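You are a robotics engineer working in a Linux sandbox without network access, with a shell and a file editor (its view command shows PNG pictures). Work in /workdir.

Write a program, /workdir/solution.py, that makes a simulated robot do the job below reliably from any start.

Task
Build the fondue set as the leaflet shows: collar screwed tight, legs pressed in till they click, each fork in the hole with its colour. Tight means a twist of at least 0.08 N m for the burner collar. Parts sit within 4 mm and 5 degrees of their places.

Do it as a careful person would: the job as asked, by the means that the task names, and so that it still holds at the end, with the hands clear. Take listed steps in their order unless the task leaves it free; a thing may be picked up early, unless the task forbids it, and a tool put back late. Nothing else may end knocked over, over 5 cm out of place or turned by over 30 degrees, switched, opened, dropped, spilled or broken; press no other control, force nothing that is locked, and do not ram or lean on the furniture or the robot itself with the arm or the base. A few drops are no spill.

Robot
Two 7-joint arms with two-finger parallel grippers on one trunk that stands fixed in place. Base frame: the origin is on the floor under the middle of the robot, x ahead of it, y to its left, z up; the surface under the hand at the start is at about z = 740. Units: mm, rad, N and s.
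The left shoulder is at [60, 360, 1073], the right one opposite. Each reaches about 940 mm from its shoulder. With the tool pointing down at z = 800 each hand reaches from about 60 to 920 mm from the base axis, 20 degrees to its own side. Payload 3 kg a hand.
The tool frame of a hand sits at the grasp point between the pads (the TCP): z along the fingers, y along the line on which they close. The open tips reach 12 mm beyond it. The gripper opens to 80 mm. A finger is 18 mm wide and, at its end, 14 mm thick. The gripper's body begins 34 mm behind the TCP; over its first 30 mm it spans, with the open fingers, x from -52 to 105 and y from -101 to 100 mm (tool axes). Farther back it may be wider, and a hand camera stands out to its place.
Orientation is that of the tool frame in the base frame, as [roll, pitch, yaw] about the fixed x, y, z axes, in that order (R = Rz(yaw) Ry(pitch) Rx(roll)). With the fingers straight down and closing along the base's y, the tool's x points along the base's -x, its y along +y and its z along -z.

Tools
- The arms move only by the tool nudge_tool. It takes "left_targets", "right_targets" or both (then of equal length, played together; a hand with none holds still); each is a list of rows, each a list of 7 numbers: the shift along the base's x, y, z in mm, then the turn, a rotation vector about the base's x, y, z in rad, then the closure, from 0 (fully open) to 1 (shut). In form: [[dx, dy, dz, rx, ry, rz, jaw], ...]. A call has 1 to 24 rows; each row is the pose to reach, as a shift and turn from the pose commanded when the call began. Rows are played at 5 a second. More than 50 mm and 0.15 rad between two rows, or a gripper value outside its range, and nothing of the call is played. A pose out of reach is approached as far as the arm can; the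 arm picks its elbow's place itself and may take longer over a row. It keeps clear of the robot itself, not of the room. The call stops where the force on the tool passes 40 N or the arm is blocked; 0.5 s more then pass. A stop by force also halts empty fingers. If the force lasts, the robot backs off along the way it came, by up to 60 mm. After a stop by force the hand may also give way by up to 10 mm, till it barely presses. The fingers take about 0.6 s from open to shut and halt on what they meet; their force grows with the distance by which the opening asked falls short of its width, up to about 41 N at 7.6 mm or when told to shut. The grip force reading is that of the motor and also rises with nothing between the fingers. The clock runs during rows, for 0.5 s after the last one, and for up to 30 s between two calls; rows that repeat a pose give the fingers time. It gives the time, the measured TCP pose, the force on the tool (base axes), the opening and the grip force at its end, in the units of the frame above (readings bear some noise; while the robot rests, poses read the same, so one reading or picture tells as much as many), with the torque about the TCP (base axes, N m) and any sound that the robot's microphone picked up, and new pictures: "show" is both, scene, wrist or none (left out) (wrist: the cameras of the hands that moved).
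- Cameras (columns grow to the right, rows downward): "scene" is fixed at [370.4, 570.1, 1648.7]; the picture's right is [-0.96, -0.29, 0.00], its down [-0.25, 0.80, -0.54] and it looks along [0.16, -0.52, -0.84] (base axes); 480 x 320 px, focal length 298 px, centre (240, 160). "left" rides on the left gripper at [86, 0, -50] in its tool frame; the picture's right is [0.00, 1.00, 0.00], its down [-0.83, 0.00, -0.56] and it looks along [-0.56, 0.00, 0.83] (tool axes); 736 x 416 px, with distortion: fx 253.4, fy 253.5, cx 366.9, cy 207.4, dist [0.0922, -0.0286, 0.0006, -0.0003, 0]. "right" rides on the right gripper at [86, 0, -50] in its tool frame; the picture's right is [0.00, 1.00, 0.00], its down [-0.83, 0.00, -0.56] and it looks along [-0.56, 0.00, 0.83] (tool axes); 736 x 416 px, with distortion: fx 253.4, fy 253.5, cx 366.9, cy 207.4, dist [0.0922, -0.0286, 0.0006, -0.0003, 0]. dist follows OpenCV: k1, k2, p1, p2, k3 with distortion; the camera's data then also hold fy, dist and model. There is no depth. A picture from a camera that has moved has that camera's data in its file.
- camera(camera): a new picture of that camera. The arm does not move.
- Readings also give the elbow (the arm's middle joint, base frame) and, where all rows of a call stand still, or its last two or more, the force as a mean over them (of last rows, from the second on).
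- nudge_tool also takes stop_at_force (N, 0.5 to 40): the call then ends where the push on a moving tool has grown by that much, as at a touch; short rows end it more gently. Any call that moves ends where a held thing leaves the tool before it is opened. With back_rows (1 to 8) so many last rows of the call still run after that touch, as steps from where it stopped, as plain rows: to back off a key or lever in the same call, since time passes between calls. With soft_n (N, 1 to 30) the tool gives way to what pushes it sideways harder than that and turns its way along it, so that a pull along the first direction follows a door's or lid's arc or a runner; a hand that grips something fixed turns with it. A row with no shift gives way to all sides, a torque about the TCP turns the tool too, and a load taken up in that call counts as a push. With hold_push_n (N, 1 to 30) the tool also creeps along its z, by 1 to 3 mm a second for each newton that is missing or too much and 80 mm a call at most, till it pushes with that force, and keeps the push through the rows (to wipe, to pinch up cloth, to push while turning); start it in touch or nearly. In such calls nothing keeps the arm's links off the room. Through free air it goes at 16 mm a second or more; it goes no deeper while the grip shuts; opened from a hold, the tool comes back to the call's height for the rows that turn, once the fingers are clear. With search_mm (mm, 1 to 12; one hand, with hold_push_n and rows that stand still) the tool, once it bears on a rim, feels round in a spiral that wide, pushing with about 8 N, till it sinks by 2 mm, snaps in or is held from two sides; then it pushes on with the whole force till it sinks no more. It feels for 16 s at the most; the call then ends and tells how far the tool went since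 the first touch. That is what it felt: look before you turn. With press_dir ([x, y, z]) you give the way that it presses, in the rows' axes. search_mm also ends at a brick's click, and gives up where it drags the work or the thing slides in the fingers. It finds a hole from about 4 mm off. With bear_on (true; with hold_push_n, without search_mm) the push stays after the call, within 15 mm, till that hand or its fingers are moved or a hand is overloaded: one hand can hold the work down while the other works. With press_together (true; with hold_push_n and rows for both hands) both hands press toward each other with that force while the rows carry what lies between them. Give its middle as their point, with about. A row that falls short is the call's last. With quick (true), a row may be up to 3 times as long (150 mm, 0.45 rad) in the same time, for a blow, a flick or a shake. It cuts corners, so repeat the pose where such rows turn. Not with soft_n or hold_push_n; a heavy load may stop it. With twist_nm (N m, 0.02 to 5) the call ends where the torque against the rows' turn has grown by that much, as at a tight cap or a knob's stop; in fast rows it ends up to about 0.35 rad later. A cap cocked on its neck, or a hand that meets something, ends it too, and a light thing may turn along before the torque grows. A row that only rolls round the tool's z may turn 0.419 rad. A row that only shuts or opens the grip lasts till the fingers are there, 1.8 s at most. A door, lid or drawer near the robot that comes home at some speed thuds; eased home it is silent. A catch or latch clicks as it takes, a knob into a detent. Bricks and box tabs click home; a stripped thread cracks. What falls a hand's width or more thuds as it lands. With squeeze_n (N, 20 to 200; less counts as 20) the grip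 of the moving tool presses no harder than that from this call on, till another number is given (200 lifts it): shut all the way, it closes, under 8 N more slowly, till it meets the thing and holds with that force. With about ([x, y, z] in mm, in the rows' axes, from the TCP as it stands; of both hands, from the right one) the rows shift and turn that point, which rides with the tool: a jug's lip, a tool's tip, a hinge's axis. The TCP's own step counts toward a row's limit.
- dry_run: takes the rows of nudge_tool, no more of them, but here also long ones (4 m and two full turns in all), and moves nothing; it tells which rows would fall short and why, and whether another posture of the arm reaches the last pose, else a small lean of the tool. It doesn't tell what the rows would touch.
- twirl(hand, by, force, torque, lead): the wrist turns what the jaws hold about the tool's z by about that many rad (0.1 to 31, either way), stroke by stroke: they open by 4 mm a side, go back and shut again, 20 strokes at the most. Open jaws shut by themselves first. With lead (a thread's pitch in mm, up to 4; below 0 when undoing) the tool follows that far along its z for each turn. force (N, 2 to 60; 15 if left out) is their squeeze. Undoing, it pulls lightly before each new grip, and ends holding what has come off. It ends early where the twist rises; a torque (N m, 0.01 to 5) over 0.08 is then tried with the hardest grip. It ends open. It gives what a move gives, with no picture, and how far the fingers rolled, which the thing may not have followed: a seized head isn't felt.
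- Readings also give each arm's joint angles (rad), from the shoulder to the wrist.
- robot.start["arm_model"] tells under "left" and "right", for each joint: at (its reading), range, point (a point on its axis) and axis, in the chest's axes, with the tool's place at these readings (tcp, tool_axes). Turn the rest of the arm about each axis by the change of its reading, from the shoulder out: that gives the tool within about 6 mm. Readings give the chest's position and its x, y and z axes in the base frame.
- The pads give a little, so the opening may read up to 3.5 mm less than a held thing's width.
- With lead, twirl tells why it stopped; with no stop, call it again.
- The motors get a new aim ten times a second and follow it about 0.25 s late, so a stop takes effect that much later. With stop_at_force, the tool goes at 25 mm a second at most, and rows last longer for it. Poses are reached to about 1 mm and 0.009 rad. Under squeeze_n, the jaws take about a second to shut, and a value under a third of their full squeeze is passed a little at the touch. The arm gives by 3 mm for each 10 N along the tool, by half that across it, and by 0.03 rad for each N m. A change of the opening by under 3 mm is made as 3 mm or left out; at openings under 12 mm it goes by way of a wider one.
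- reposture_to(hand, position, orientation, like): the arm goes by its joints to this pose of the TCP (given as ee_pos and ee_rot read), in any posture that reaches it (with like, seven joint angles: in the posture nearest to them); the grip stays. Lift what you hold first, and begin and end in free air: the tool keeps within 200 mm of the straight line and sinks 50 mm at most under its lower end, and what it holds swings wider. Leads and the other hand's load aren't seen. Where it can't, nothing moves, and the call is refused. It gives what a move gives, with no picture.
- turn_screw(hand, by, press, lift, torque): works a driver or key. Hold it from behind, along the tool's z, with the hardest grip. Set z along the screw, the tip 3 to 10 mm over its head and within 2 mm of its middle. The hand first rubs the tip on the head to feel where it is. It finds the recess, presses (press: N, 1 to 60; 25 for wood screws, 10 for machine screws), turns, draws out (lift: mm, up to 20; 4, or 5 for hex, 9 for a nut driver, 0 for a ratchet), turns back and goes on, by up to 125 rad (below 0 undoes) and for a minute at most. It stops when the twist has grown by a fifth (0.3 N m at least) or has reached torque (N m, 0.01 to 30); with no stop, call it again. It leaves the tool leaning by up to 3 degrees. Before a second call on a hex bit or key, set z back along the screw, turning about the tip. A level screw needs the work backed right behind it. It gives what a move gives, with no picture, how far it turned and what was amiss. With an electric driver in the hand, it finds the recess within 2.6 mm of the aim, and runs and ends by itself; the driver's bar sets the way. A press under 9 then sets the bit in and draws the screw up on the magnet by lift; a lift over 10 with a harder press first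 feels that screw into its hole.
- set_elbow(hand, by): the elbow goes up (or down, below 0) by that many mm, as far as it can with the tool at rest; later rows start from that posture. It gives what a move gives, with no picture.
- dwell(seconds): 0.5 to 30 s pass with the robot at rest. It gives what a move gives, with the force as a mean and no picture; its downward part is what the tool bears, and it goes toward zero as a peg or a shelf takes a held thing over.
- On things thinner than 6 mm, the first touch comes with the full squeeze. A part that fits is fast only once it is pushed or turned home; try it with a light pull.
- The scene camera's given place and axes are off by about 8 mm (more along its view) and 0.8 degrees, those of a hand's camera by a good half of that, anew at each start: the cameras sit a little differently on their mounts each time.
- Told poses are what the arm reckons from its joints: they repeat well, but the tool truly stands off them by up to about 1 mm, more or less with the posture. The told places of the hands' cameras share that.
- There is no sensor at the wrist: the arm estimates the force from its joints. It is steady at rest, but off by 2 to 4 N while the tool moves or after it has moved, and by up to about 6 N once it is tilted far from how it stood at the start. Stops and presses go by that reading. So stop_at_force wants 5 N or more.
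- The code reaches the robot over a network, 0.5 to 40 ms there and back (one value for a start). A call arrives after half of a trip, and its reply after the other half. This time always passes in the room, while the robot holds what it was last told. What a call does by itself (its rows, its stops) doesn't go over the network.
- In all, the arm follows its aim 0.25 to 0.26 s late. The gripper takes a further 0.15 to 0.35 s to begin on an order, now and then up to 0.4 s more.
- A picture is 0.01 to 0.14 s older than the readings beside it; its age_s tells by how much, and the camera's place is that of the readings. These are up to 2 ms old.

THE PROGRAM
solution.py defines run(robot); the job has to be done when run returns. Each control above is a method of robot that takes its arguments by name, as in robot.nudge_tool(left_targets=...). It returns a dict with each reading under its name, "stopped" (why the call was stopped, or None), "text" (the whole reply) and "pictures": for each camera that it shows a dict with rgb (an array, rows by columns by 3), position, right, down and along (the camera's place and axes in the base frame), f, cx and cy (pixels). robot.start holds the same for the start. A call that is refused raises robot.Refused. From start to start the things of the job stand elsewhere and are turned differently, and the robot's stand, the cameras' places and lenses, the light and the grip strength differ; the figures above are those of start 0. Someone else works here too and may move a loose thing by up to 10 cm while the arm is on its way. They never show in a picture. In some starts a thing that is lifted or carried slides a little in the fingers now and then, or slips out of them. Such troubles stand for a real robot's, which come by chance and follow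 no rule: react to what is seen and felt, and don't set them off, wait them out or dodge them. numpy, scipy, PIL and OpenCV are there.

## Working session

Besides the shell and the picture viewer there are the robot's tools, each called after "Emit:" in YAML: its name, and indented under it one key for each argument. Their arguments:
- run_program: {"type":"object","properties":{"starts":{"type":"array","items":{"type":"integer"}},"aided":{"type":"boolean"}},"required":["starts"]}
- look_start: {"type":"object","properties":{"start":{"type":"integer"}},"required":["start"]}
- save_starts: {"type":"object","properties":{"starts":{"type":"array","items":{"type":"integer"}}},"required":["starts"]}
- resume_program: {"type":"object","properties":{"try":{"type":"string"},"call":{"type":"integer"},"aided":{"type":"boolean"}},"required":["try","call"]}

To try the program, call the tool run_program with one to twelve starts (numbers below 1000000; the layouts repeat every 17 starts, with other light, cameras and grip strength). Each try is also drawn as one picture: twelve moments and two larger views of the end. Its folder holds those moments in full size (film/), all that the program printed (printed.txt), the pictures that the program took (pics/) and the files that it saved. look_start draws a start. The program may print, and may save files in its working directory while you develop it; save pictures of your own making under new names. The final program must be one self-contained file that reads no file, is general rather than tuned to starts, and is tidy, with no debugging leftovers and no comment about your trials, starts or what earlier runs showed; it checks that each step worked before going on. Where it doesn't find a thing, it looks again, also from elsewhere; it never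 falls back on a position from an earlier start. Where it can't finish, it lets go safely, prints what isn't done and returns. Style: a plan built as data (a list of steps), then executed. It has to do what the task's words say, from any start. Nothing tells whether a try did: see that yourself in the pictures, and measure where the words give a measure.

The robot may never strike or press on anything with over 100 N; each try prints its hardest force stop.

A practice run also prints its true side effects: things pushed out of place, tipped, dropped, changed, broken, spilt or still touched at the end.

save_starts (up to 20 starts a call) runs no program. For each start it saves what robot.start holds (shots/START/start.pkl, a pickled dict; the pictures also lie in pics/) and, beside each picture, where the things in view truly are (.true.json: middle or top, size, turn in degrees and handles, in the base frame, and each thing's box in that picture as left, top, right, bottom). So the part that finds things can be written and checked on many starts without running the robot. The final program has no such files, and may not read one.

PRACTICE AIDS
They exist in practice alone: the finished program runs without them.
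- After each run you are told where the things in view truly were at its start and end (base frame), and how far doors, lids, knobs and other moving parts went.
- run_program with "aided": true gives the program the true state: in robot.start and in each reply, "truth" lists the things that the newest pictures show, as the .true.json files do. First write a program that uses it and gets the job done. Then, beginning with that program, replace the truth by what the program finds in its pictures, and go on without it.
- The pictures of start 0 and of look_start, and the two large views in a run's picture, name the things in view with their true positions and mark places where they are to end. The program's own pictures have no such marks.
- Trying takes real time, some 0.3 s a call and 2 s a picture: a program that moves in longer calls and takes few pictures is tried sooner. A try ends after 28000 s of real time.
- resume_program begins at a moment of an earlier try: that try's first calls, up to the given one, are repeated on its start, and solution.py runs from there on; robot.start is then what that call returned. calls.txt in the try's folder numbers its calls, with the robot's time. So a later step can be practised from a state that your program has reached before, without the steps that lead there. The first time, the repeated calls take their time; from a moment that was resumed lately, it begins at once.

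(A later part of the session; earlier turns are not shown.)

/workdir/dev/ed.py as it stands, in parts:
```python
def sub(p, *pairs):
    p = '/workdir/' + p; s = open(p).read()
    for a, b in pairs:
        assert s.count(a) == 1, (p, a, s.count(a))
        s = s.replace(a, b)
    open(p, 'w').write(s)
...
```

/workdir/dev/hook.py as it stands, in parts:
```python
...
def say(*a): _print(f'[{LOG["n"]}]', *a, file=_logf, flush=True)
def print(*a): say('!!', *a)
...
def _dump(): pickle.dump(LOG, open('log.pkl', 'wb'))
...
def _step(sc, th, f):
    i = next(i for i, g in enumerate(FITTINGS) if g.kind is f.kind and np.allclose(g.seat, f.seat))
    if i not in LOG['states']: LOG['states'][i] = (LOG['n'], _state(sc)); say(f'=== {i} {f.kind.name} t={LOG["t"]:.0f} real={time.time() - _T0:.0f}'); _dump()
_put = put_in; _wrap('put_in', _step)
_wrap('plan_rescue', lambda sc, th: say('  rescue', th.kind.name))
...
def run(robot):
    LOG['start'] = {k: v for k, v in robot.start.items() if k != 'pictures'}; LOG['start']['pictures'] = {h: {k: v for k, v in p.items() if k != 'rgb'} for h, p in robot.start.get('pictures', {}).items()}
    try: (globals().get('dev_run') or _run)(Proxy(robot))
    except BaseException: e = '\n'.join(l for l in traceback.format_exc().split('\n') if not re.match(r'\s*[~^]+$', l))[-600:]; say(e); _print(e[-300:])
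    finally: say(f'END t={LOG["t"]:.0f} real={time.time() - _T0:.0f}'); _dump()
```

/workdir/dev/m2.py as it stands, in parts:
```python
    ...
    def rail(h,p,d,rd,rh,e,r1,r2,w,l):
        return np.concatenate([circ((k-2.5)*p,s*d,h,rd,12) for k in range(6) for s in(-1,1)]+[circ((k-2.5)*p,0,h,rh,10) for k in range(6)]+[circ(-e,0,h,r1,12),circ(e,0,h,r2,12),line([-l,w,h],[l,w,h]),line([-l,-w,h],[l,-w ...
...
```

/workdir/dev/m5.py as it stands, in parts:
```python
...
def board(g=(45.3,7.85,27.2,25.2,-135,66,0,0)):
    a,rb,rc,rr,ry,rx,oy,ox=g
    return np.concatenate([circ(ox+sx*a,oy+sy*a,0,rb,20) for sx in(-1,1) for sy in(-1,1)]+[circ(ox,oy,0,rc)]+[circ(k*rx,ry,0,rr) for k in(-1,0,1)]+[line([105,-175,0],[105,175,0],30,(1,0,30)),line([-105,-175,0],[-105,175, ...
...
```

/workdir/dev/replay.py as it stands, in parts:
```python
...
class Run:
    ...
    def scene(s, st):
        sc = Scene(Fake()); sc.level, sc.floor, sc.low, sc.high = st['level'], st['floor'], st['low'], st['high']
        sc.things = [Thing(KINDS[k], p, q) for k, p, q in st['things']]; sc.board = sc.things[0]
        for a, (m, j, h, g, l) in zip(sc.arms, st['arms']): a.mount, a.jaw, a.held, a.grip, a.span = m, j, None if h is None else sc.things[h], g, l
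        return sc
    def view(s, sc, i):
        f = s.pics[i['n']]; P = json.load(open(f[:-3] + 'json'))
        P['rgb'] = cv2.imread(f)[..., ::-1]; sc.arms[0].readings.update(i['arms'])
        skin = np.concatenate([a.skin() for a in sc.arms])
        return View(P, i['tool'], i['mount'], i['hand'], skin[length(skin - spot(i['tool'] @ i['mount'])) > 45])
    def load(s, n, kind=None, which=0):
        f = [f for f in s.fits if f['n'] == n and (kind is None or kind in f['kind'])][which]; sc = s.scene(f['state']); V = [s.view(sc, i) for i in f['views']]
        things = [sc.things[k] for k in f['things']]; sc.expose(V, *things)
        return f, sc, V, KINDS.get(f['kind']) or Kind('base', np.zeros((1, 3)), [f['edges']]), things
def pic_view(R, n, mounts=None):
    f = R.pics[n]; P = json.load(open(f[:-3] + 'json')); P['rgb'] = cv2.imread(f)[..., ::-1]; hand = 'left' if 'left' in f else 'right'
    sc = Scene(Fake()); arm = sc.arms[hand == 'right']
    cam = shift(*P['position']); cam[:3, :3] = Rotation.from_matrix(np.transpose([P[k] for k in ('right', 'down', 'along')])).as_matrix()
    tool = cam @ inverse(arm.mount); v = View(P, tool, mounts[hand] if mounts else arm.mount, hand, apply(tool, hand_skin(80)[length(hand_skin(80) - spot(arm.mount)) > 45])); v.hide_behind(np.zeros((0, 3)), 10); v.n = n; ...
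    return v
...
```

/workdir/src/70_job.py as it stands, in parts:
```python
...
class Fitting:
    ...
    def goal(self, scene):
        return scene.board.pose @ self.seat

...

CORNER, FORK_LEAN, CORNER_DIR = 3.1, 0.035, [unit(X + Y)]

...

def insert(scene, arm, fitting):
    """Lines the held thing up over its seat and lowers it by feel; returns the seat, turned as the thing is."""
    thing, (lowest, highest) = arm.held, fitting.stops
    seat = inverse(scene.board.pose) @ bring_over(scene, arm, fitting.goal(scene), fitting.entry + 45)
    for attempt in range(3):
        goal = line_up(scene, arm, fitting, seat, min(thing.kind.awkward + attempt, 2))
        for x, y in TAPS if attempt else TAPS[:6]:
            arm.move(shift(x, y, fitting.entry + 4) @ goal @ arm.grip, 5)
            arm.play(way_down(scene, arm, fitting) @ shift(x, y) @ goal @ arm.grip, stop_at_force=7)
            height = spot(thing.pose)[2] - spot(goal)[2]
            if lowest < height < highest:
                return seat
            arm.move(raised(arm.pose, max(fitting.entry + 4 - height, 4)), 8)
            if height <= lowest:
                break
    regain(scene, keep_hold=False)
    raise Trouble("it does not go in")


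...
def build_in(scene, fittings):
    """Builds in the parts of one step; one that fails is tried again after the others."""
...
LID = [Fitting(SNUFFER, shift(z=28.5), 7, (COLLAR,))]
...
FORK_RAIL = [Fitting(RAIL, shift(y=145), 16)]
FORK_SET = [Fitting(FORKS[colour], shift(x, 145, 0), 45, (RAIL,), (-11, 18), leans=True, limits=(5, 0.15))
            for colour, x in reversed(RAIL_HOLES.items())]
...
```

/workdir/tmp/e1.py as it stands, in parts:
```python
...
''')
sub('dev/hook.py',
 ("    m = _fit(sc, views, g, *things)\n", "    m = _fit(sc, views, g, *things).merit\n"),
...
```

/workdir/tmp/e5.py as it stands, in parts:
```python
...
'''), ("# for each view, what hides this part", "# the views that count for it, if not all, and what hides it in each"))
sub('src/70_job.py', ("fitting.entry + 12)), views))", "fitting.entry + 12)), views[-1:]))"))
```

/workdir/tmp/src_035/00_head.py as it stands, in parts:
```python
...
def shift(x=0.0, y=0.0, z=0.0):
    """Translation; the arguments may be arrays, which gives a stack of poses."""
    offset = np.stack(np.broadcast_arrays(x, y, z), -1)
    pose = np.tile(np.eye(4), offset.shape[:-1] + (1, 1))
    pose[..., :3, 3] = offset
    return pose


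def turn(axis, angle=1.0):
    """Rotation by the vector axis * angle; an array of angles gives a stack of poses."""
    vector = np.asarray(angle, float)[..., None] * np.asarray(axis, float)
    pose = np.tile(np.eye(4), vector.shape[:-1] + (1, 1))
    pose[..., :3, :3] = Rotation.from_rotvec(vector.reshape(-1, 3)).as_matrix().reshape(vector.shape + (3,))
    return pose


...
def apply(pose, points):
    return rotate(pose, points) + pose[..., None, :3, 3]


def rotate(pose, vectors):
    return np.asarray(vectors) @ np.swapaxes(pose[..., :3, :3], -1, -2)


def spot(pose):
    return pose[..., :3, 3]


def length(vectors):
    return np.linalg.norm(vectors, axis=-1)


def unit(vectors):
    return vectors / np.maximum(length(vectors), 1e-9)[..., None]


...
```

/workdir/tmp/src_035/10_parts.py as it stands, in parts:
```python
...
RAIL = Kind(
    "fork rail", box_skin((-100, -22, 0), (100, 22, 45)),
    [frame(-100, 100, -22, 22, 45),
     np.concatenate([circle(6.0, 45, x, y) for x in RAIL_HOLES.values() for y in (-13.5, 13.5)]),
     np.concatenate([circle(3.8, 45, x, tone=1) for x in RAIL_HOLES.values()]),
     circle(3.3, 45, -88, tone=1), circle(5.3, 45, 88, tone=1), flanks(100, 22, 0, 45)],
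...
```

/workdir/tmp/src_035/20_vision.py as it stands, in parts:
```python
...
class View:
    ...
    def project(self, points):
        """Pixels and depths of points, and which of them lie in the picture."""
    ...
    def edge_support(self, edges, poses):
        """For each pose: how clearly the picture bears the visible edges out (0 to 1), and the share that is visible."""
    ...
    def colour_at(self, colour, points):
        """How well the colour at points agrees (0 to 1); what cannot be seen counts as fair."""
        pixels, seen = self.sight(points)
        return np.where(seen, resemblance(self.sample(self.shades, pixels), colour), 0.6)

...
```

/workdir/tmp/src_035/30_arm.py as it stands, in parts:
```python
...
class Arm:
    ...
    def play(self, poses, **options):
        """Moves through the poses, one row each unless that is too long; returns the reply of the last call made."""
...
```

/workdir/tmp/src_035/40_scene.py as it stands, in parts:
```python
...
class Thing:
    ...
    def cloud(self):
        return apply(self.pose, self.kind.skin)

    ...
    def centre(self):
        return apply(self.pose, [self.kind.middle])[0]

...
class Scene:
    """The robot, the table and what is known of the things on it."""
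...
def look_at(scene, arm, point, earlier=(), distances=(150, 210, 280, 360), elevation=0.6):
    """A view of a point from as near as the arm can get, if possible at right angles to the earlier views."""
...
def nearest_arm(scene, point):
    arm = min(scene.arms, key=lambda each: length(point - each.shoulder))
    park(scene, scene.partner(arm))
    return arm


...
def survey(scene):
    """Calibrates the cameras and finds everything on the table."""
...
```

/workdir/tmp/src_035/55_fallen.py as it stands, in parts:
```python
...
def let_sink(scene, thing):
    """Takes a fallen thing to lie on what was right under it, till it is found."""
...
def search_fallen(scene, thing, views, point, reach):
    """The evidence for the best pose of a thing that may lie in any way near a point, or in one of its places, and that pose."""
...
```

```bash
cd /workdir && cat > dev/tr.py <<'E'
import pickle, sys, glob
run, a, b = sys.argv[1], int(sys.argv[2]), int(sys.argv[3])
L=pickle.load(open(glob.glob(f'/workdir/runs/{run}*')[0]+'/log.pkl','rb'))
for name in L['truth']:
    if not any(w in name for w in sys.argv[4:]): continue
    last=None;out=[]
    for n,t in L['truth'][name]:
        k=(t['tilt'],t['yaw'],*t['centre'])
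        if k!=last and a<=n<=b: out.append(f"{n}:{k}".replace('.0','').replace(' ',''))
        last=k if n>=a else None
    print(name[:10],*out)
E
python3 dev/tr.py 037_start103 360 372 rail board green blue white purple; grep -v '    fit' runs/037_start103/log.txt | awk -F'[][]' '$2>=360 && $2<=372' | cut -c1-200;  python3 dev/tr.py 037_start111 200 212 rail board white purple; grep -v '    fit' runs/037_start111/log.txt | awk -F'[][]' '$2>=200 && $2<=212' | cut -c1-200; python3 dev/tr.py 037_start102 360 368 rail board yellow; grep -v '    fit' runs/037_start102/log.txt | awk -F'[][]' '$2>=360 && $2<=368' | cut -c1-200; cat src/55_fallen.py
```

```text
fondue boa 360:(0,-90,560,10,761)
fork rail 360:(0,-90,561,155,788) 368:(0,-90,560,155,788)
green dipp 360:(0,112,548,155,963) 363:(0,113,548,155,924) 366:(0,113,548,155,923) 367:(0,113,547,157,893) 368:(2,113,544,158,874) 369:(2,112,543,159,873)
blue dippi 360:(2,113,570,158,873) 368:(4,112,567,159,873)
white dipp 360:(3,114,595,160,873) 368:(5,113,593,160,873)
purple dip 360:(3,113,621,159,873) 368:(5,112,619,160,873)
[368]    l {'stop_at_force': 7} [537.5 157.5 918.7] F [ 0.7  1.2 -1.3] op 10.8 | stopped in row 10 
[368]   inserted at [ 5.37 -3.85 -0.23] F [ 0.7  1.2 -1.3]
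fondue boa 200:(0,-90,544,10,761)
fork rail 200:(0,-90,545,155,788) 207:(0,-90,545,155,789) 208:(0,-90,545,156,788)
white dipp 200:(0,113,584,155,964) 202:(0,113,584,155,926) 205:(0,113,584,155,922) 206:(0,113,585,157,893) 207:(2,113,587,158,885) 208:(7,113,591,163,873)
purple dip 200:(3,113,615,159,873) 207:(4,113,615,160,873)
[207]    l {'stop_at_force': 7} [577.3 159.8 977.7] F [ 1.4 -5.4  0.7] op 10.4 | stopped in row 5 
[207]   inserted at [-6.33 -3.63 11.09] F [ 1.4 -5.4  0.7]
fondue boa 360:(0,-89,667,-30,761)
fork rail 360:(0,-89,664,115,788) 366:(0,-89,663,115,788)
yellow dip 360:(0,107,626,114,963) 361:(0,107,625,115,925) 364:(0,107,625,115,922) 365:(0,107,624,116,893) 366:(2,110,621,118,874) 367:(2,110,621,117,873)
[366]    l {'stop_at_force': 7} [615.3 118.8 904.4] F [ 3.8 -3.4 -1.5] op 10.8 | stopped in row 10 
[366]   inserted at [ 4.85 -3.26  0.18] F [ 3.8 -3.4 -1.5]


# ------------------------------------------------------------------------------------- fallen things

def height_map(scene, thing, corner, shape, gap):
    """How high the things reach on which this one may land, on a grid; it may get under the ring, unless it is the pot."""
    points = np.concatenate([other.cloud for other in scene.others(thing, *scene.built(RING, POT) * (thing.kind is not POT))])
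    cells = np.rint((points[:, :2] - corner) / gap).astype(int)
    inside = ((cells >= 0) & (cells < shape)).all(1)
    heights = np.full(shape, scene.level, np.float32)
    np.maximum.at(heights, tuple(cells[inside].T), points[inside, 2])
    return cv2.morphologyEx(heights, cv2.MORPH_CLOSE, np.ones((3, 3), np.uint8))


def let_sink(scene, thing):
    """Takes a fallen thing to lie on what was right under it, till it is found."""
    cloud, gap = thing.cloud, 3.0
    corner = cloud[:, :2].min(0)
    cells = np.rint((cloud[:, :2] - corner) / gap).astype(int)
    beneath = height_map(scene, thing, corner, cells.max(0) + 1, gap)[tuple(cells.T)]
    thing.pose = raised(thing.pose, min((beneath - cloud[:, 2]).max(), 0))


def attitudes(kind, step, steepest):
    """Poses of a part with its centre at the origin, about a step apart, that do not stand that centre too high."""
    quarter = int(np.pi / 2 / step) + 1
    pitches = np.arange(-2 * quarter * kind.folds, 2 * quarter + 1) * np.pi / 2 / quarter
    pitched = turn(Y, pitches[np.abs(pitches) < steepest]) @ shift(*-kind.skin.mean(0))
    heights = -apply(pitched, kind.skin)[..., 2].min(-1)
    for pose in pitched[heights < heights.min() + 35]:
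        count = int(4 * quarter * (kind.folds or np.sin(lean(pose)))) + 1
        yield from turn(Z, np.arange(count) * 2 * np.pi / count) @ pose


def landings(scene, thing, kind, low, high, gap):
    """Stacks of poses in which a thing could have come to rest within a rectangle: borne on all sides of its centre."""
    border, size = int(1.5 * kind.radius / gap) + 2, ((high - low) / gap).astype(int) + 1
    heights = height_map(scene, thing, low - border * gap, size + 2 * border, gap)
    for attitude in attitudes(kind, gap / kind.radius, 4 if thing.kind in (*TUMBLED, *RODS) else 0.6):
        skin = apply(attitude, kind.skin).astype(np.float32)
        skin = skin[np.argsort(skin[:, 2])]
        under = skin[np.unique(np.floor(skin[:, :2] / max(gap, kind.radius / 8)) @ (1, 1000), return_index=True)[1]]
        sectors = np.where(length(under[:, :2]) < 0.15 * kind.radius, 8, np.arctan2(under[:, 1], under[:, 0]) // (np.pi / 4) % 8).astype(int)
        bearing = np.zeros((9, *size), np.float32)
        for (i, j), z, sector in zip(np.rint(under[:, :2] / gap).astype(int) + border, under[:, 2], sectors):
            np.maximum(bearing[sector], heights[i:i + size[0], j:j + size[1]] - z, out=bearing[sector])
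        top = bearing.max(0)
        borne = bearing > top - 0.55 * gap
        steady = borne[8] | np.all([borne[np.arange(k, k + 4) % 8].any(0) for k in range(8)], 0)
        yield (shift(*(low + gap * np.argwhere(steady)).T, top[steady]) @ attitude).astype(np.float32)


def evidence(views, edges, poses):
    """How much speaks for each pose: edges that are borne out count for it, the others against."""
    return sum((support - 0.25) * share for support, share in (view.edge_support(edges, poses) for view in views)) / len(views)


def sift(views, kind, poses, count):
    """The likeliest of many poses, judged by ever more of the edges."""
    for (colour, points), view in product(kind.swatches, views):
        poses = poses[view.colour_at(colour, apply(poses, points[:2])).mean(-1) > 0.45 * (kind is not RAIL)]
    merits, order = np.zeros(len(poses)), np.random.default_rng(0).permutation(len(kind.edges))
    for view, rows in zip(views * 3, np.split(order, np.cumsum([6, 6, 12, 24, 48]))):
        if len(poses) > count and len(rows):
            merits = merits + len(rows) * evidence([view], kind.edges[rows], poses)
            best = np.argsort(-merits)[:max(count, len(poses) // 3)]
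            poses, merits = poses[best], merits[best]
    return poses[:count]


def search_fallen(scene, thing, views, point, reach):
    """The evidence for the best pose of a thing that may lie in any way near a point, or in one of its places, and that pose."""
    kind = core = FALLEN.get(thing.kind, thing.kind)
    low, high = np.maximum(point[:2] - reach, scene.low), np.minimum(point[:2] + reach, scene.high)
    if thing.kind not in (RAIL, *RODS):
        width = kind.skin[:, 1].max() + 1
        core = Kind(kind.name, kind.skin[length(kind.skin[:, :2]) < width], [kind.edges[length(kind.edges[:, :2]) < width]], folds=0)
    gap = 3 + core.radius / 100
    scene.expose(views, thing)
    for view in views:
        if thing.kind is LEG:
            view.silhouette("soot")
        for other in scene.others(thing):
            if other.kind.outlines and (thing.kind is not LEG or "black" in dict(other.kind.swatches)):
                view.blank_out(other.kind.edges, other.pose)
    poses = thing.places + [pose for _, pose in search(views, thing.kind, raised(kind.rest, scene.level), low, high, 2) if thing.kind not in RODS]
    if thing is not scene.board:
        landed = np.concatenate([sift(views, core, stack, 10) for stack in landings(scene, thing, core, low, high, gap)])
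        spins = turn(Z, np.arange(0, 2 * np.pi, gap / kind.radius) if kind.folds else [0])
        if thing.kind in TUMBLED:
            spins = np.r_[spins, shift(z=2 * core.middle[2]) @ turn(X, np.pi) @ spins]
        for pose in landed[best_apart(core, landed, evidence(views, core.edges, landed), 14)]:
            poses.append(pose @ spins[np.argmax(evidence(views, kind.edges, pose @ spins))])
    known, found = cKDTree(np.concatenate([other.cloud for other in scene.others(thing, scene.board)])), [(0, None)]
    for pose in poses:
        guess = Guess(kind, pose, np.repeat((gap, gap / kind.radius), 3) * 0.7)
        home_in(views, guess, 3, 250)
        adjust(views, [guess], (2, 1.2))
        if np.mean(known.query(apply(guess.best, kind.skin))[0] < 3) < 0.3:
            tint = np.mean([[view.colour_at(colour, apply(guess.best, points)).mean() for colour, points in kind.swatches] for view in views])
            found.append((evidence(views, kind.edges, guess.best) * tint * (1.3 if lean(guess.best) < 0.1 else 1), guess.best))
    return max(found, key=lambda each: each[0])


def settled(scene, kind, pose):
    """A measured pose, made exact where it is nearly that of a part that stands or lies on the table."""
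    clearance = apply(pose, kind.skin)[:, 2].min() - scene.level
    if abs(clearance) < 5 and lean(pose) < 0.06:
        return shift(*spot(pose)[:2], scene.level) @ turn(Z, heading(pose)) @ kind.rest
    return raised(pose, -clearance) if clearance < 3 else pose


def find_again(scene, thing):
    """Searches around the place where a thing was, then all over the table; what turns up gets a second look."""
    def view_of(point, distances):
        with suppress(Refusal):
            views.append(look_at(scene, nearest_arm(scene, point), point, views[-1:], distances, 1.2))

    last = np.r_[thing.centre[:2], thing.cloud[:, 2].min() + 20]
    grid = [np.r_[x, y, scene.level + 20] for x in scene.low[0] + np.array([130, 390]) for y in np.arange(scene.low[1] + 130, scene.high[1], 260)]
    views = []
    for point in [last, last, *sorted(grid, key=lambda each: length(each - last))]:
        del views[0 if point is not last else 2:]
        for _ in range(2):
            view_of(point, (290, 340, 400))
        weight, pose = search_fallen(scene, thing, views, point, 160) if len(views) > 1 else (0, None)
        if weight > 0.06:
            middle = apply(pose, [thing.kind.middle])[0]
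            view_of(middle, (200, 260, 330))
            weight, pose = search_fallen(scene, thing, views, middle, 30)
        if weight > 0.1:
            thing.pose, thing.lost = settled(scene, thing.kind, pose), False
            return scene.place_board(scene.board.pose)
    raise Missing(f"the {thing.kind.name} cannot be found")
```

```bash
cd /workdir/dev && cat > t61.py <<'E'
from replay import *
R = Run('037_start102')
fs = [f for f in R.fits if f['kind'] == 'base' and 120 < f['n'] < 139]
f = fs[-1]; print(f['n'], [(v['n'], v['hand']) for v in f['views']])
sc = R.scene(f['state']); th = [t for t in sc.things if 'purple' in t.kind.name][0]
ims = []
for i in f['views']:
    v = R.view(sc, i); p = v.project(apply(th.pose, [(0, 0, 8)]))[0][0]; print(p, length(spot(v.camera) - spot(th.pose)))
    im = cv2.imread(R.pics[i['n']]); x, y = int(p[0]), int(p[1])
    ims.append(cv2.resize(im[y-40:y+40, x-40:x+40], None, fx=7, fy=7, interpolation=cv2.INTER_CUBIC))
cv2.imwrite('/workdir/tmp/a.png', np.hstack(ims))
E
python3 t61.py
```

```text
136 [(135, 'left'), (136, 'right')]
[369.27 374.19] 242.46064513003677
[369.23 177.56] 282.0993538782115
```

View /workdir/tmp/a.png

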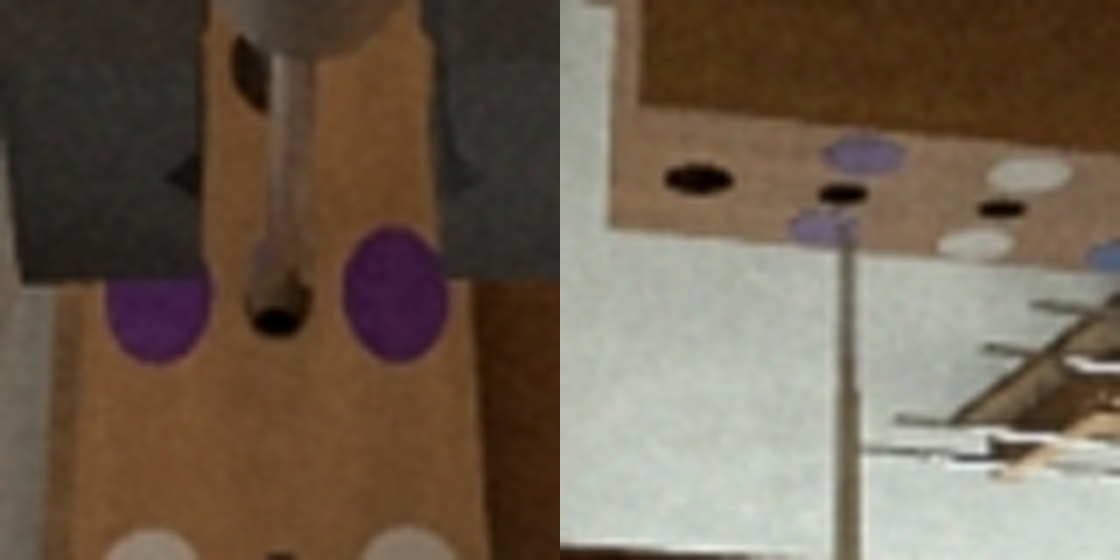

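```bash
cd /workdir && cat > dev/fk7.py <<'E'
import pickle, glob, sys, numpy as np
np.set_printoptions(precision=2, suppress=True, linewidth=200)
H=dict(red=-65,yellow=-39,green=-13,blue=13,white=39,purple=65); rows=[]
for r in sorted(sum((glob.glob(f'/workdir/runs/{a}*') for a in sys.argv[1:]), [])):
    L = pickle.load(open(r+'/log.pkl','rb')); T=L['truth']; out=[]
    if 'fork rail' not in T: continue
    for c,x in H.items():
        seq=T[c+' dipping fork']; k=next((i for i,(n,t) in enumerate(seq) if t['tilt']<10 and t['centre'][2]<905 and abs(t['centre'][2]-873)<33 and seq[i-1][1]['centre'][2]>910 and seq[i-1][1]['tilt']<10 and seq[i-1][1]['centre'][2]<930),None)
        if k is None: continue
        n,t=seq[k-1]; rail=[q for m,q in T['fork rail'] if m<=n][-1]; a=np.radians(rail['yaw']+90)
        if abs(rail['centre'][2]-788)>2: continue
        d=np.array(t['centre'][:2])-rail['centre'][:2]-x*np.array([np.cos(a),np.sin(a)])
        rows.append([*d,t['tilt']]); out.append(f"({d[0]:.0f},{d[1]:.0f},{t['tilt']})")
    if len(sys.argv)<3: print(r[-8:],*out)
rows=np.array(rows); print(len(rows),'mean',rows.mean(0),'sd',rows.std(0), np.bincount(rows[:,2].astype(int)))
E
python3 dev/fk7.py 035; python3 dev/fk7.py 033 037 034
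```

```text
start100 (-0,0,0) (1,1,0) (1,0,0) (1,-0,1) (0,1,0) (0,1,0)
_start89 (0,1,0) (-1,1,1) (1,1,0) (0,1,0) (-1,0,1) (0,0,0)
_start90 (-0,-1,0) (1,-0,0) (-0,1,0) (1,-1,1) (0,1,0) (0,0,0)
_start91 (-1,0,1) (-0,1,0) (-1,1,0) (0,0,1) (0,-1,1) (0,-1,1)
_start92 (-1,-0,0) (4,-0,2) (-0,1,0) (1,1,1) (0,-0,0) (0,-1,0)
_start93 (0,1,0) (-1,0,0) (0,0,0) (0,0,1) (1,0,1) (0,0,0)
_start94 (0,0,0) (0,1,0) (0,1,0) (0,1,1) (-1,1,0) (0,1,0)
_start95 (-0,0,0) (-0,-1,0) (-1,-1,0) (0,1,0) (0,1,0) (0,1,0)
_start98 (1,-1,0) (-0,0,0) (1,1,0) (0,0,0) (1,-0,1) (-1,-0,0)
_start99 (-0,1,0) (1,1,0) (-0,-0,0) (1,0,0) (0,0,0) (1,-2,1)
60 mean [0.15 0.25 0.27] sd [0.79 0.66 0.48] [45 14  1]
132 mean [ 0.04 -0.16  0.2 ] sd [0.63 0.71 0.4 ] [105  27]
```

```bash
cd /workdir/dev && cat > t62.py <<'E'
from replay import *
import resource, time
R = Run('037_start108')
key = [k for k in R.log['states'] if str(k).startswith('r')][-1]; n, st = R.log['states'][key]
sc = R.scene(st); th = [t for t in sc.things if t.kind is RAIL][0]; print(key, th.centre, sorted(R.pics)[-4:])
V = [pic_view(R, m, {a.name: a.mount for a in sc.arms}) for m in sorted(R.pics)[-2:]]
let_sink(sc, th); last = np.r_[th.centre[:2], th.cloud[:, 2].min() + 20]
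t = time.time(); print('before', resource.getrusage(0).ru_maxrss >> 10)
w, p = search_fallen(sc, th, V, last, 160); print(w, spot(p), time.time() - t, resource.getrusage(0).ru_maxrss >> 10)
E
python3 t62.py; tail -12 ../runs/037_start108/calls.txt | tr '\n' ';'
```

```text
r83 [855.   254.68 796.92] [78, 80, 87, 91]
before 109
0.5033794158426563 [857.59 255.07 740.22] 93.47881603240967 1337
80 252.5 s camera;81 254.9 s nudge_tool;82 256.6 s nudge_tool;83 258.1 s nudge_tool;84 261.6 s nudge_tool;85 266.2 s nudge_tool;86 268.0 s nudge_tool;87 268.0 s camera;88 270.9 s nudge_tool;89 272.5 s nudge_tool;90 275.1 s nudge_tool;91 275.1 s camera;
```

```bash
cd /workdir && grep -n "def edge_support" -A22 src/20_vision.py; grep -n "    def trace" -A22 src/20_vision.py; grep -n "^def best_apart" -A16 src/20_vision.py; grep -n "^def search" -A30 src/20_vision.py; grep -n "^def likeness" -A14 src/20_vision.py; cat /sys/fs/cgroup/memory.events 2>/dev/null; cat /sys/fs/cgroup/memory.peak 2>/dev/null
```

```text
123:    def edge_support(self, edges, poses):
124-        """For each pose: how clearly the picture bears the visible edges out (0 to 1), and the share that is visible."""
125-        _, pixels, normals, seen = self.trace(edges, poses.astype(np.float32))
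126-        cos2, sin2, dx, dy = np.moveaxis(self.sample(self.slopes, pixels), -1, 0)
127-        nx, ny = np.moveaxis(normals, -1, 0)
128-        tones = edges[:, 10] * (edges[:, 10] != WIRE)
129-        support = np.maximum(cos2 * (nx * nx - ny * ny) + 2 * sin2 * nx * ny, 0) * (tones * (nx * dx + ny * dy) >= 0)
130-        return (support * seen).sum(-1) / (seen.sum(-1) + min(5, 0.05 * len(edges))), seen.mean(-1)
131-
132-    def colour_at(self, colour, points):
133-        """How well the colour at points agrees (0 to 1); what cannot be seen counts as fair."""
134-        pixels, seen = self.sight(points)
135-        return np.where(seen, resemblance(self.sample(self.shades, pixels), colour), 0.6)
136-
137-    def find_edges(self, pixels, normals, tones, window):
138-        """Offsets along the normals to the edges that are really there, and how far each can be trusted."""
139-        steps = np.arange(-np.ceil(window) - 3.5, np.ceil(window) + 3.6, 0.5)
140-        probe = pixels[:, None] + steps[:, None] * normals[:, None]
141-        along = normals[:, None, ::-1] * (1, -1)
142-        profile = sum(cv2.remap(self.image, (probe + k * along).astype(np.float32), None, cv2.INTER_CUBIC) for k in (-1, 0, 1)) / 3
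143-        rise, middle = profile[:, 6:-4] - profile[:, 4:-6], profile[:, 5:-5]
144-        ridge = np.sqrt(np.maximum(((middle - profile[:, :-10]) * (middle - profile[:, 10:])).sum(-1), 0))
145-        strength = np.where(tones[:, None] == WIRE, ridge, length(rise) * (tones[:, None] * rise.sum(-1) >= 0))
100:    def trace(self, edges, poses):
101-        """Where edge points lie at these poses: in space, in the picture, their normals there, and if they show."""
102-        points, tangents = apply(poses, edges[:, :3]), rotate(poses, edges[:, 3:6])
103-        to_eye = spot(self.camera).astype(points.dtype) - points
104-        across, limb = np.cross(tangents, to_eye), edges[:, 9:10]
105-        ratio = np.minimum(limb / (length(across)[..., None] + 1e-3), 1)
106-        across = unit(across)
107-        points = points + limb * (across * np.sqrt(1 - ratio ** 2) + np.cross(across, tangents) * ratio)
108-        pixels, seen = self.sight(points)
109-        along = unit(self.project(points + tangents)[0] - pixels)
110-        seen &= ((rotate(poses, edges[:, 6:9]) * unit(to_eye)).sum(-1) >= 0.2 * length(edges[:, 6:9])) & (ratio[..., 0] < 0.8)
111-        return points, pixels, np.stack([-along[..., 1], along[..., 0]], -1), seen
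112-
113-    def blank_out(self, edges, pose):
114-        """Takes the edges of a known thing out of the picture, so that nothing else is credited with them."""
115-        points, pixels, normals, seen = self.trace(edges, pose)
116-        along = normals[:, ::-1] * (4, -4) * self.focal / length(points - spot(self.camera))[:, None]
117-        cv2.polylines(self.slopes, np.rint(np.stack([pixels - along, pixels + along], 1)[seen]).astype(np.int32), False, 0, 3)
118-
119-    def silhouette(self, colour):
120-        """Leaves nothing of the picture but the shapes that have this colour."""
121-        self.image = cv2.cvtColor(200 - 100 * resemblance(self.shades, colour), cv2.COLOR_GRAY2RGB)
122-
272:def best_apart(kind, poses, merits, count):
273-    """Indices of the best poses, leaving out those that lie where a better one does."""
274-    corners = apply(poses, kind.middle + np.outer((-0.5, 0.5), Z if kind.folds == 0 else X) * kind.radius * (kind.folds < 2))
275-    left, chosen = np.argsort(-merits), []
276-    while len(left) and len(chosen) < count:
277-        chosen.append(left[0])
278-        left = left[length(corners[left] - corners[left[0]]).max(-1) > 15]
279-    return chosen
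280-
281-
282-def sweep(view, kind, rest, low, high, count):
283-    """The likeliest poses of a part that lies like rest within a rectangle, judged from one view."""
284-    marks = [(colour, point) for colour, points in kind.swatches for point in apply(rest, points)]
285-    anchor = spot(rest) if kind.hub else marks[0][1]
286-    gap = 2.5 if kind.hub else max(2.5, kind.radius / 60)
287-    grid = np.stack(np.meshgrid(*(np.arange(a, b, gap) for a, b in zip(low, high)), anchor[2]), -1).reshape(-1, 3)
288-    grid = grid[length(grid - spot(view.camera)) < 520].astype(np.float32)
318:def search(views, kind, rest, low, high, count):
319-    """Up to count (likeness, pose) pairs for a part within a rectangle, the best first."""
320-    poses = np.array([pose for view in views for pose in sweep(view, kind, rest, low, high, count + 1)])
321-    found = []
322-    for k in best_apart(kind, poses, likeness(views, kind, poses), count + 3) if len(poses) else ():
323-        guess = Guess(kind, poses[k], resting(3, 3 / kind.radius))
324-        near = [view for view in views if view.edge_support(kind.edges, poses[k])[1] > 0.15]
325-        if near:
326-            home_in(near, guess, 2, 150)
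327-            adjust(near, [guess], windows=(2, 1.2))
328-            found.append(guess.best)
329-    if not found:
330-        return []
331-    merits = likeness(views, kind, np.array(found))
332-    return [(merits[k], found[k]) for k in best_apart(kind, np.array(found), merits, count)]
333-
334-
335-def table_outline(views, height):
336-    """The low and high corner of the table's top, from where its colour shows."""
337-    xs, ys = np.arange(100.0, 1300, 5), np.arange(-1100.0, 1100, 5)
338-    grid = np.stack(np.meshgrid(xs, ys, height, indexing="ij"), -1)[:, :, 0]
339-    votes = np.zeros(grid.shape[:2])
340-    for view in views:
341-        pixels, seen = view.sight(grid)
342-        pale = resemblance(view.sample(view.shades, pixels), "table")
343-        votes += seen * (pale - 0.4) / length(grid - spot(view.camera)) ** 3
344-    top = cv2.morphologyEx((votes > 0).astype(np.uint8), cv2.MORPH_OPEN, np.ones((7, 7), np.uint8))
345-    _, labels, stats, _ = cv2.connectedComponentsWithStats(top)
346-    top = labels == 1 + np.argmax(stats[1:, cv2.CC_STAT_AREA])
347-    columns = top[:, top.any(0)]
348-    front, back = np.percentile(columns.argmax(0), 25), np.percentile(len(xs) - 1 - columns[::-1].argmax(0), 40)
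257:def likeness(views, kind, poses, close=False):
258-    """How well the views agree with the part at each pose (0 to 1); near and full views count most.
259-
260-    In close views, with the hand's shadow on it, colour counts for less and a glimpse of the part will do.
261-    """
262-    total = weight = seen = 0
263-    for view in views:
264-        support, share = view.edge_support(kind.edges, poses)
265-        colours = [view.colour_at(colour, apply(poses, points)).mean(-1) for colour, points in kind.swatches]
266-        tint = 0.7 + 0.3 * np.mean(colours, 0) if close else 0.2 + 0.4 * np.mean(colours, 0) + 0.4 * np.min(colours, 0)
267-        worth = (share * 300 / length(spot(view.camera) - apply(poses, [kind.middle])[..., 0, :])) ** 2
268-        total, weight, seen = total + worth * support * tint, weight + worth, np.maximum(seen, share)
269-    return total / (weight + 1e-9) * np.minimum(1, seen / (0.05 if close else 0.55))
270-
271-
```

```bash
cd /workdir && python3 - <<'E'
import sys; sys.path.insert(0,'dev')
from ed import sub
sub('src/20_vision.py',
('''and the share that is visible."""
        _, pixels''','''and the share that is visible."""
        if poses.ndim == 3 and len(poses) * len(edges) > 100_000:       # in halves, to spare memory
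            return np.hstack([self.edge_support(edges, half) for half in np.array_split(poses, 2)])
        _, pixels'''))
E
dev/build.sh; cd dev; head -12 lib.py | cut -c1-150; python3 -m cProfile -s cumtime t62.py | head -28 | cut -c1-130
```

```text
2129 solution.py
import sys, glob, pickle, time, os
for _f in sorted(glob.glob('/workdir/src/*.py')):
    exec(compile(open(_f).read(), _f, 'exec'), globals())
np.set_printoptions(precision=2, suppress=True, linewidth=200)
def save(n, im): cv2.imwrite(f'/workdir/tmp/{n}.png', np.ascontiguousarray(im[..., ::-1]))
NOM = np.array([[0, -.8274, -.5616, 86], [1, 0, 0, 0], [0, -.5616, .8274, -50], [0, 0, 0, 1.]])
def P4(p, R):
    M = np.eye(4); M[:3, :3] = R; M[:3, 3] = p; return M
def fingers0(op):
    f = np.r_[box_skin((-10, 0, -6), (10, 14, 12)), box_skin((-10, 4, -20), (10, 20, -6)), box_skin((-10, 6, -36), (10, 26, -20))] + (0, op / 2, 0)
    return np.r_[f, f * (1, -1, 1), box_skin((-22, -101, -60), (22, 101, -34))]
CALS = pickle.load(open('/workdir/dev/cals.pkl', 'rb'))
r83 [855.   254.68 796.92] [78, 80, 87, 91]
before 111
0.5033794158426563 [857.59 255.07 740.22] 75.83255982398987 137
         9284515 function calls (9269295 primitive calls) in 95.352 seconds

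   Ordered by: cumulative time

   ncalls  tottime  percall  cumtime  percall filename:lineno(function)
    395/1    0.015    0.000   95.421   95.421 {built-in method builtins.exec}
        1    0.001    0.001   95.421   95.421 t62.py:1(<module>)
        1    0.254    0.254   75.832   75.832 55_fallen.py:71(search_fallen)
     3135    1.944    0.001   43.475    0.014 55_fallen.py:58(sift)
6793/6281    1.697    0.000   34.307    0.005 20_vision.py:123(edge_support)
     6280    0.076    0.000   31.969    0.005 {built-in method builtins.sum}
     6128    0.056    0.000   31.740    0.005 55_fallen.py:53(evidence)
    12287    0.041    0.000   31.556    0.003 55_fallen.py:55(<genexpr>)
     6731    3.278    0.000   28.269    0.004 20_vision.py:100(trace)
    37862    0.674    0.000   22.997    0.001 20_vision.py:134(colour_at)
    44593    1.091    0.000   20.674    0.000 20_vision.py:96(sight)
    472/2    0.008    0.000   19.462    9.731 <frozen importlib._bootstrap>:1349(_find_and_load)
    471/2    0.005    0.000   19.462    9.731 <frozen importlib._bootstrap>:1304(_find_and_load_unlocked)
    451/2    0.004    0.000   19.461    9.730 <frozen importlib._bootstrap>:911(_load_unlocked)
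    365/1    0.003    0.000   19.460   19.460 <frozen importlib._bootstrap_external>:1017(exec_module)
   1111/6    0.005    0.000   19.460    3.243 <frozen importlib._bootstrap>:480(_call_with_frames_removed)
        1    0.000    0.000   19.456   19.456 replay.py:1(<module>)
        1    0.001    0.001   19.451   19.451 lib.py:1(<module>)
    51480   12.119    0.000   18.632    0.000 20_vision.py:67(project)
        1    0.002    0.002   18.021   18.021 50_grips.py:1(<module>)
```

```bash
cd /workdir && python3 - <<'E'
import sys; sys.path.insert(0,'dev')
from ed import sub
sub('src/55_fallen.py',
('''product(kind.swatches, views):
        poses = poses[view.colour_at(colour, apply(poses, points[:2])).mean(-1) > 0.45 * (kind is not RAIL)]''',
'''product(kind.swatches if kind is not RAIL else (), views):
        poses = poses[view.colour_at(colour, apply(poses, points[:2])).mean(-1) > 0.45]'''))
s=open('src/70_job.py').read()
a=s.index('CORNER, FORK_LEAN'); b=s.index('def insert(')
s=s[:a]+'''FOOT_ASIDE, FORK_LEAN, CORNER_DIR = 1.1, 0.021, [unit(X + Y)]


def way_down(scene, fitting, goal):
    """The poses of a thing in short steps from over its seat to under it.

    A fork leans the least in its hole if its foot stands toward the side to which it falls, so it gets a slight
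    shift and slant that way. It must not bear on the hole's wall yet: that would rock the rail and the other forks.
    """
    heights, aside = np.arange(fitting.entry + 1.5, -13, -2.5), rotate(scene.board.pose, CORNER_DIR[0])
    shares = fitting.leans * np.interp(heights, (12, 36), (1, 0))
    feet = spot(goal) + np.outer(heights, Z) + np.outer(shares, FOOT_ASIDE * aside)
    return shift(*feet.T) @ turn(FORK_LEAN * np.cross(Z, aside), shares) @ shift(*-spot(goal)) @ goal


'''+s[b:]
s=s.replace("arm.play(way_down(scene, arm, fitting) @ shift(x, y) @ goal @ arm.grip, stop_at_force=7)","arm.play(way_down(scene, fitting, shift(x, y) @ goal) @ arm.grip, stop_at_force=7)")
open('src/70_job.py','w').write(s)
sub('dev/hook.py', ("real={time.time() - _T0:.0f}'); _dump()\n", "real={time.time() - _T0:.0f}'); _dump()\n")) if 0 else None
h=open('dev/hook.py').read()
h=h.replace("finally: say(f'END t=","finally: import resource; say(f'END rss={resource.getrusage(0).ru_maxrss >> 10} t=")
open('dev/hook.py','w').write(h)
E
cat > dev/x_corner.py <<'E'
VARS = [(45, 1.1, .021), (135, 1.1, .021), (135, 0.6, .028), (45, 1.7, .016)]
def dev_run(robot):
    global FORK_LEAN, FOOT_ASIDE
    k = int(abs(robot.start['left_ee_pos'][0] + robot.start['right_ee_pos'][1]) * 10) % 4
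    d, FOOT_ASIDE, FORK_LEAN = VARS[k]; CORNER_DIR[0] = rotate(turn(Z, np.radians(d)), X); say('!! VAR', VARS[k])
    sc = Scene(robot); survey(sc)
    build_in(sc, FORK_RAIL)
    build_in(sc, FORK_SET)
    p = apply(sc.board.pose, [(0, 145, 120)])[0]
    arm = nearest_arm(sc, p); look_at(sc, arm, p, (), (300, 360))
E
dev/build.sh dev/hook.py dev/x_corner.py; cd dev; python3 - <<'E'
from lib import *
class S: pass
sc=S(); sc.board=S(); sc.board.pose=shift(600,0,765)
w=way_down(sc, FORK_SET[0], FORK_SET[0].goal(sc)); print(len(w)); print(spot(w)[[0,4,10,16,-1]], w[-1][:3,2])
w=way_down(sc, LID[0], LID[0].goal(sc)); print(spot(w)[[0,-1]], w[-1][:3,2])
E
```

```text
2241 solution.py
24
[[665.   145.   811.5 ]
 [665.   145.   801.5 ]
 [665.47 145.47 786.5 ]
 [665.78 145.78 771.5 ]
 [665.78 145.78 754.  ]] [0.01 0.01 1.  ]
[[600.   0. 802.]
 [600.   0. 782.]] [0. 0. 1.]
```

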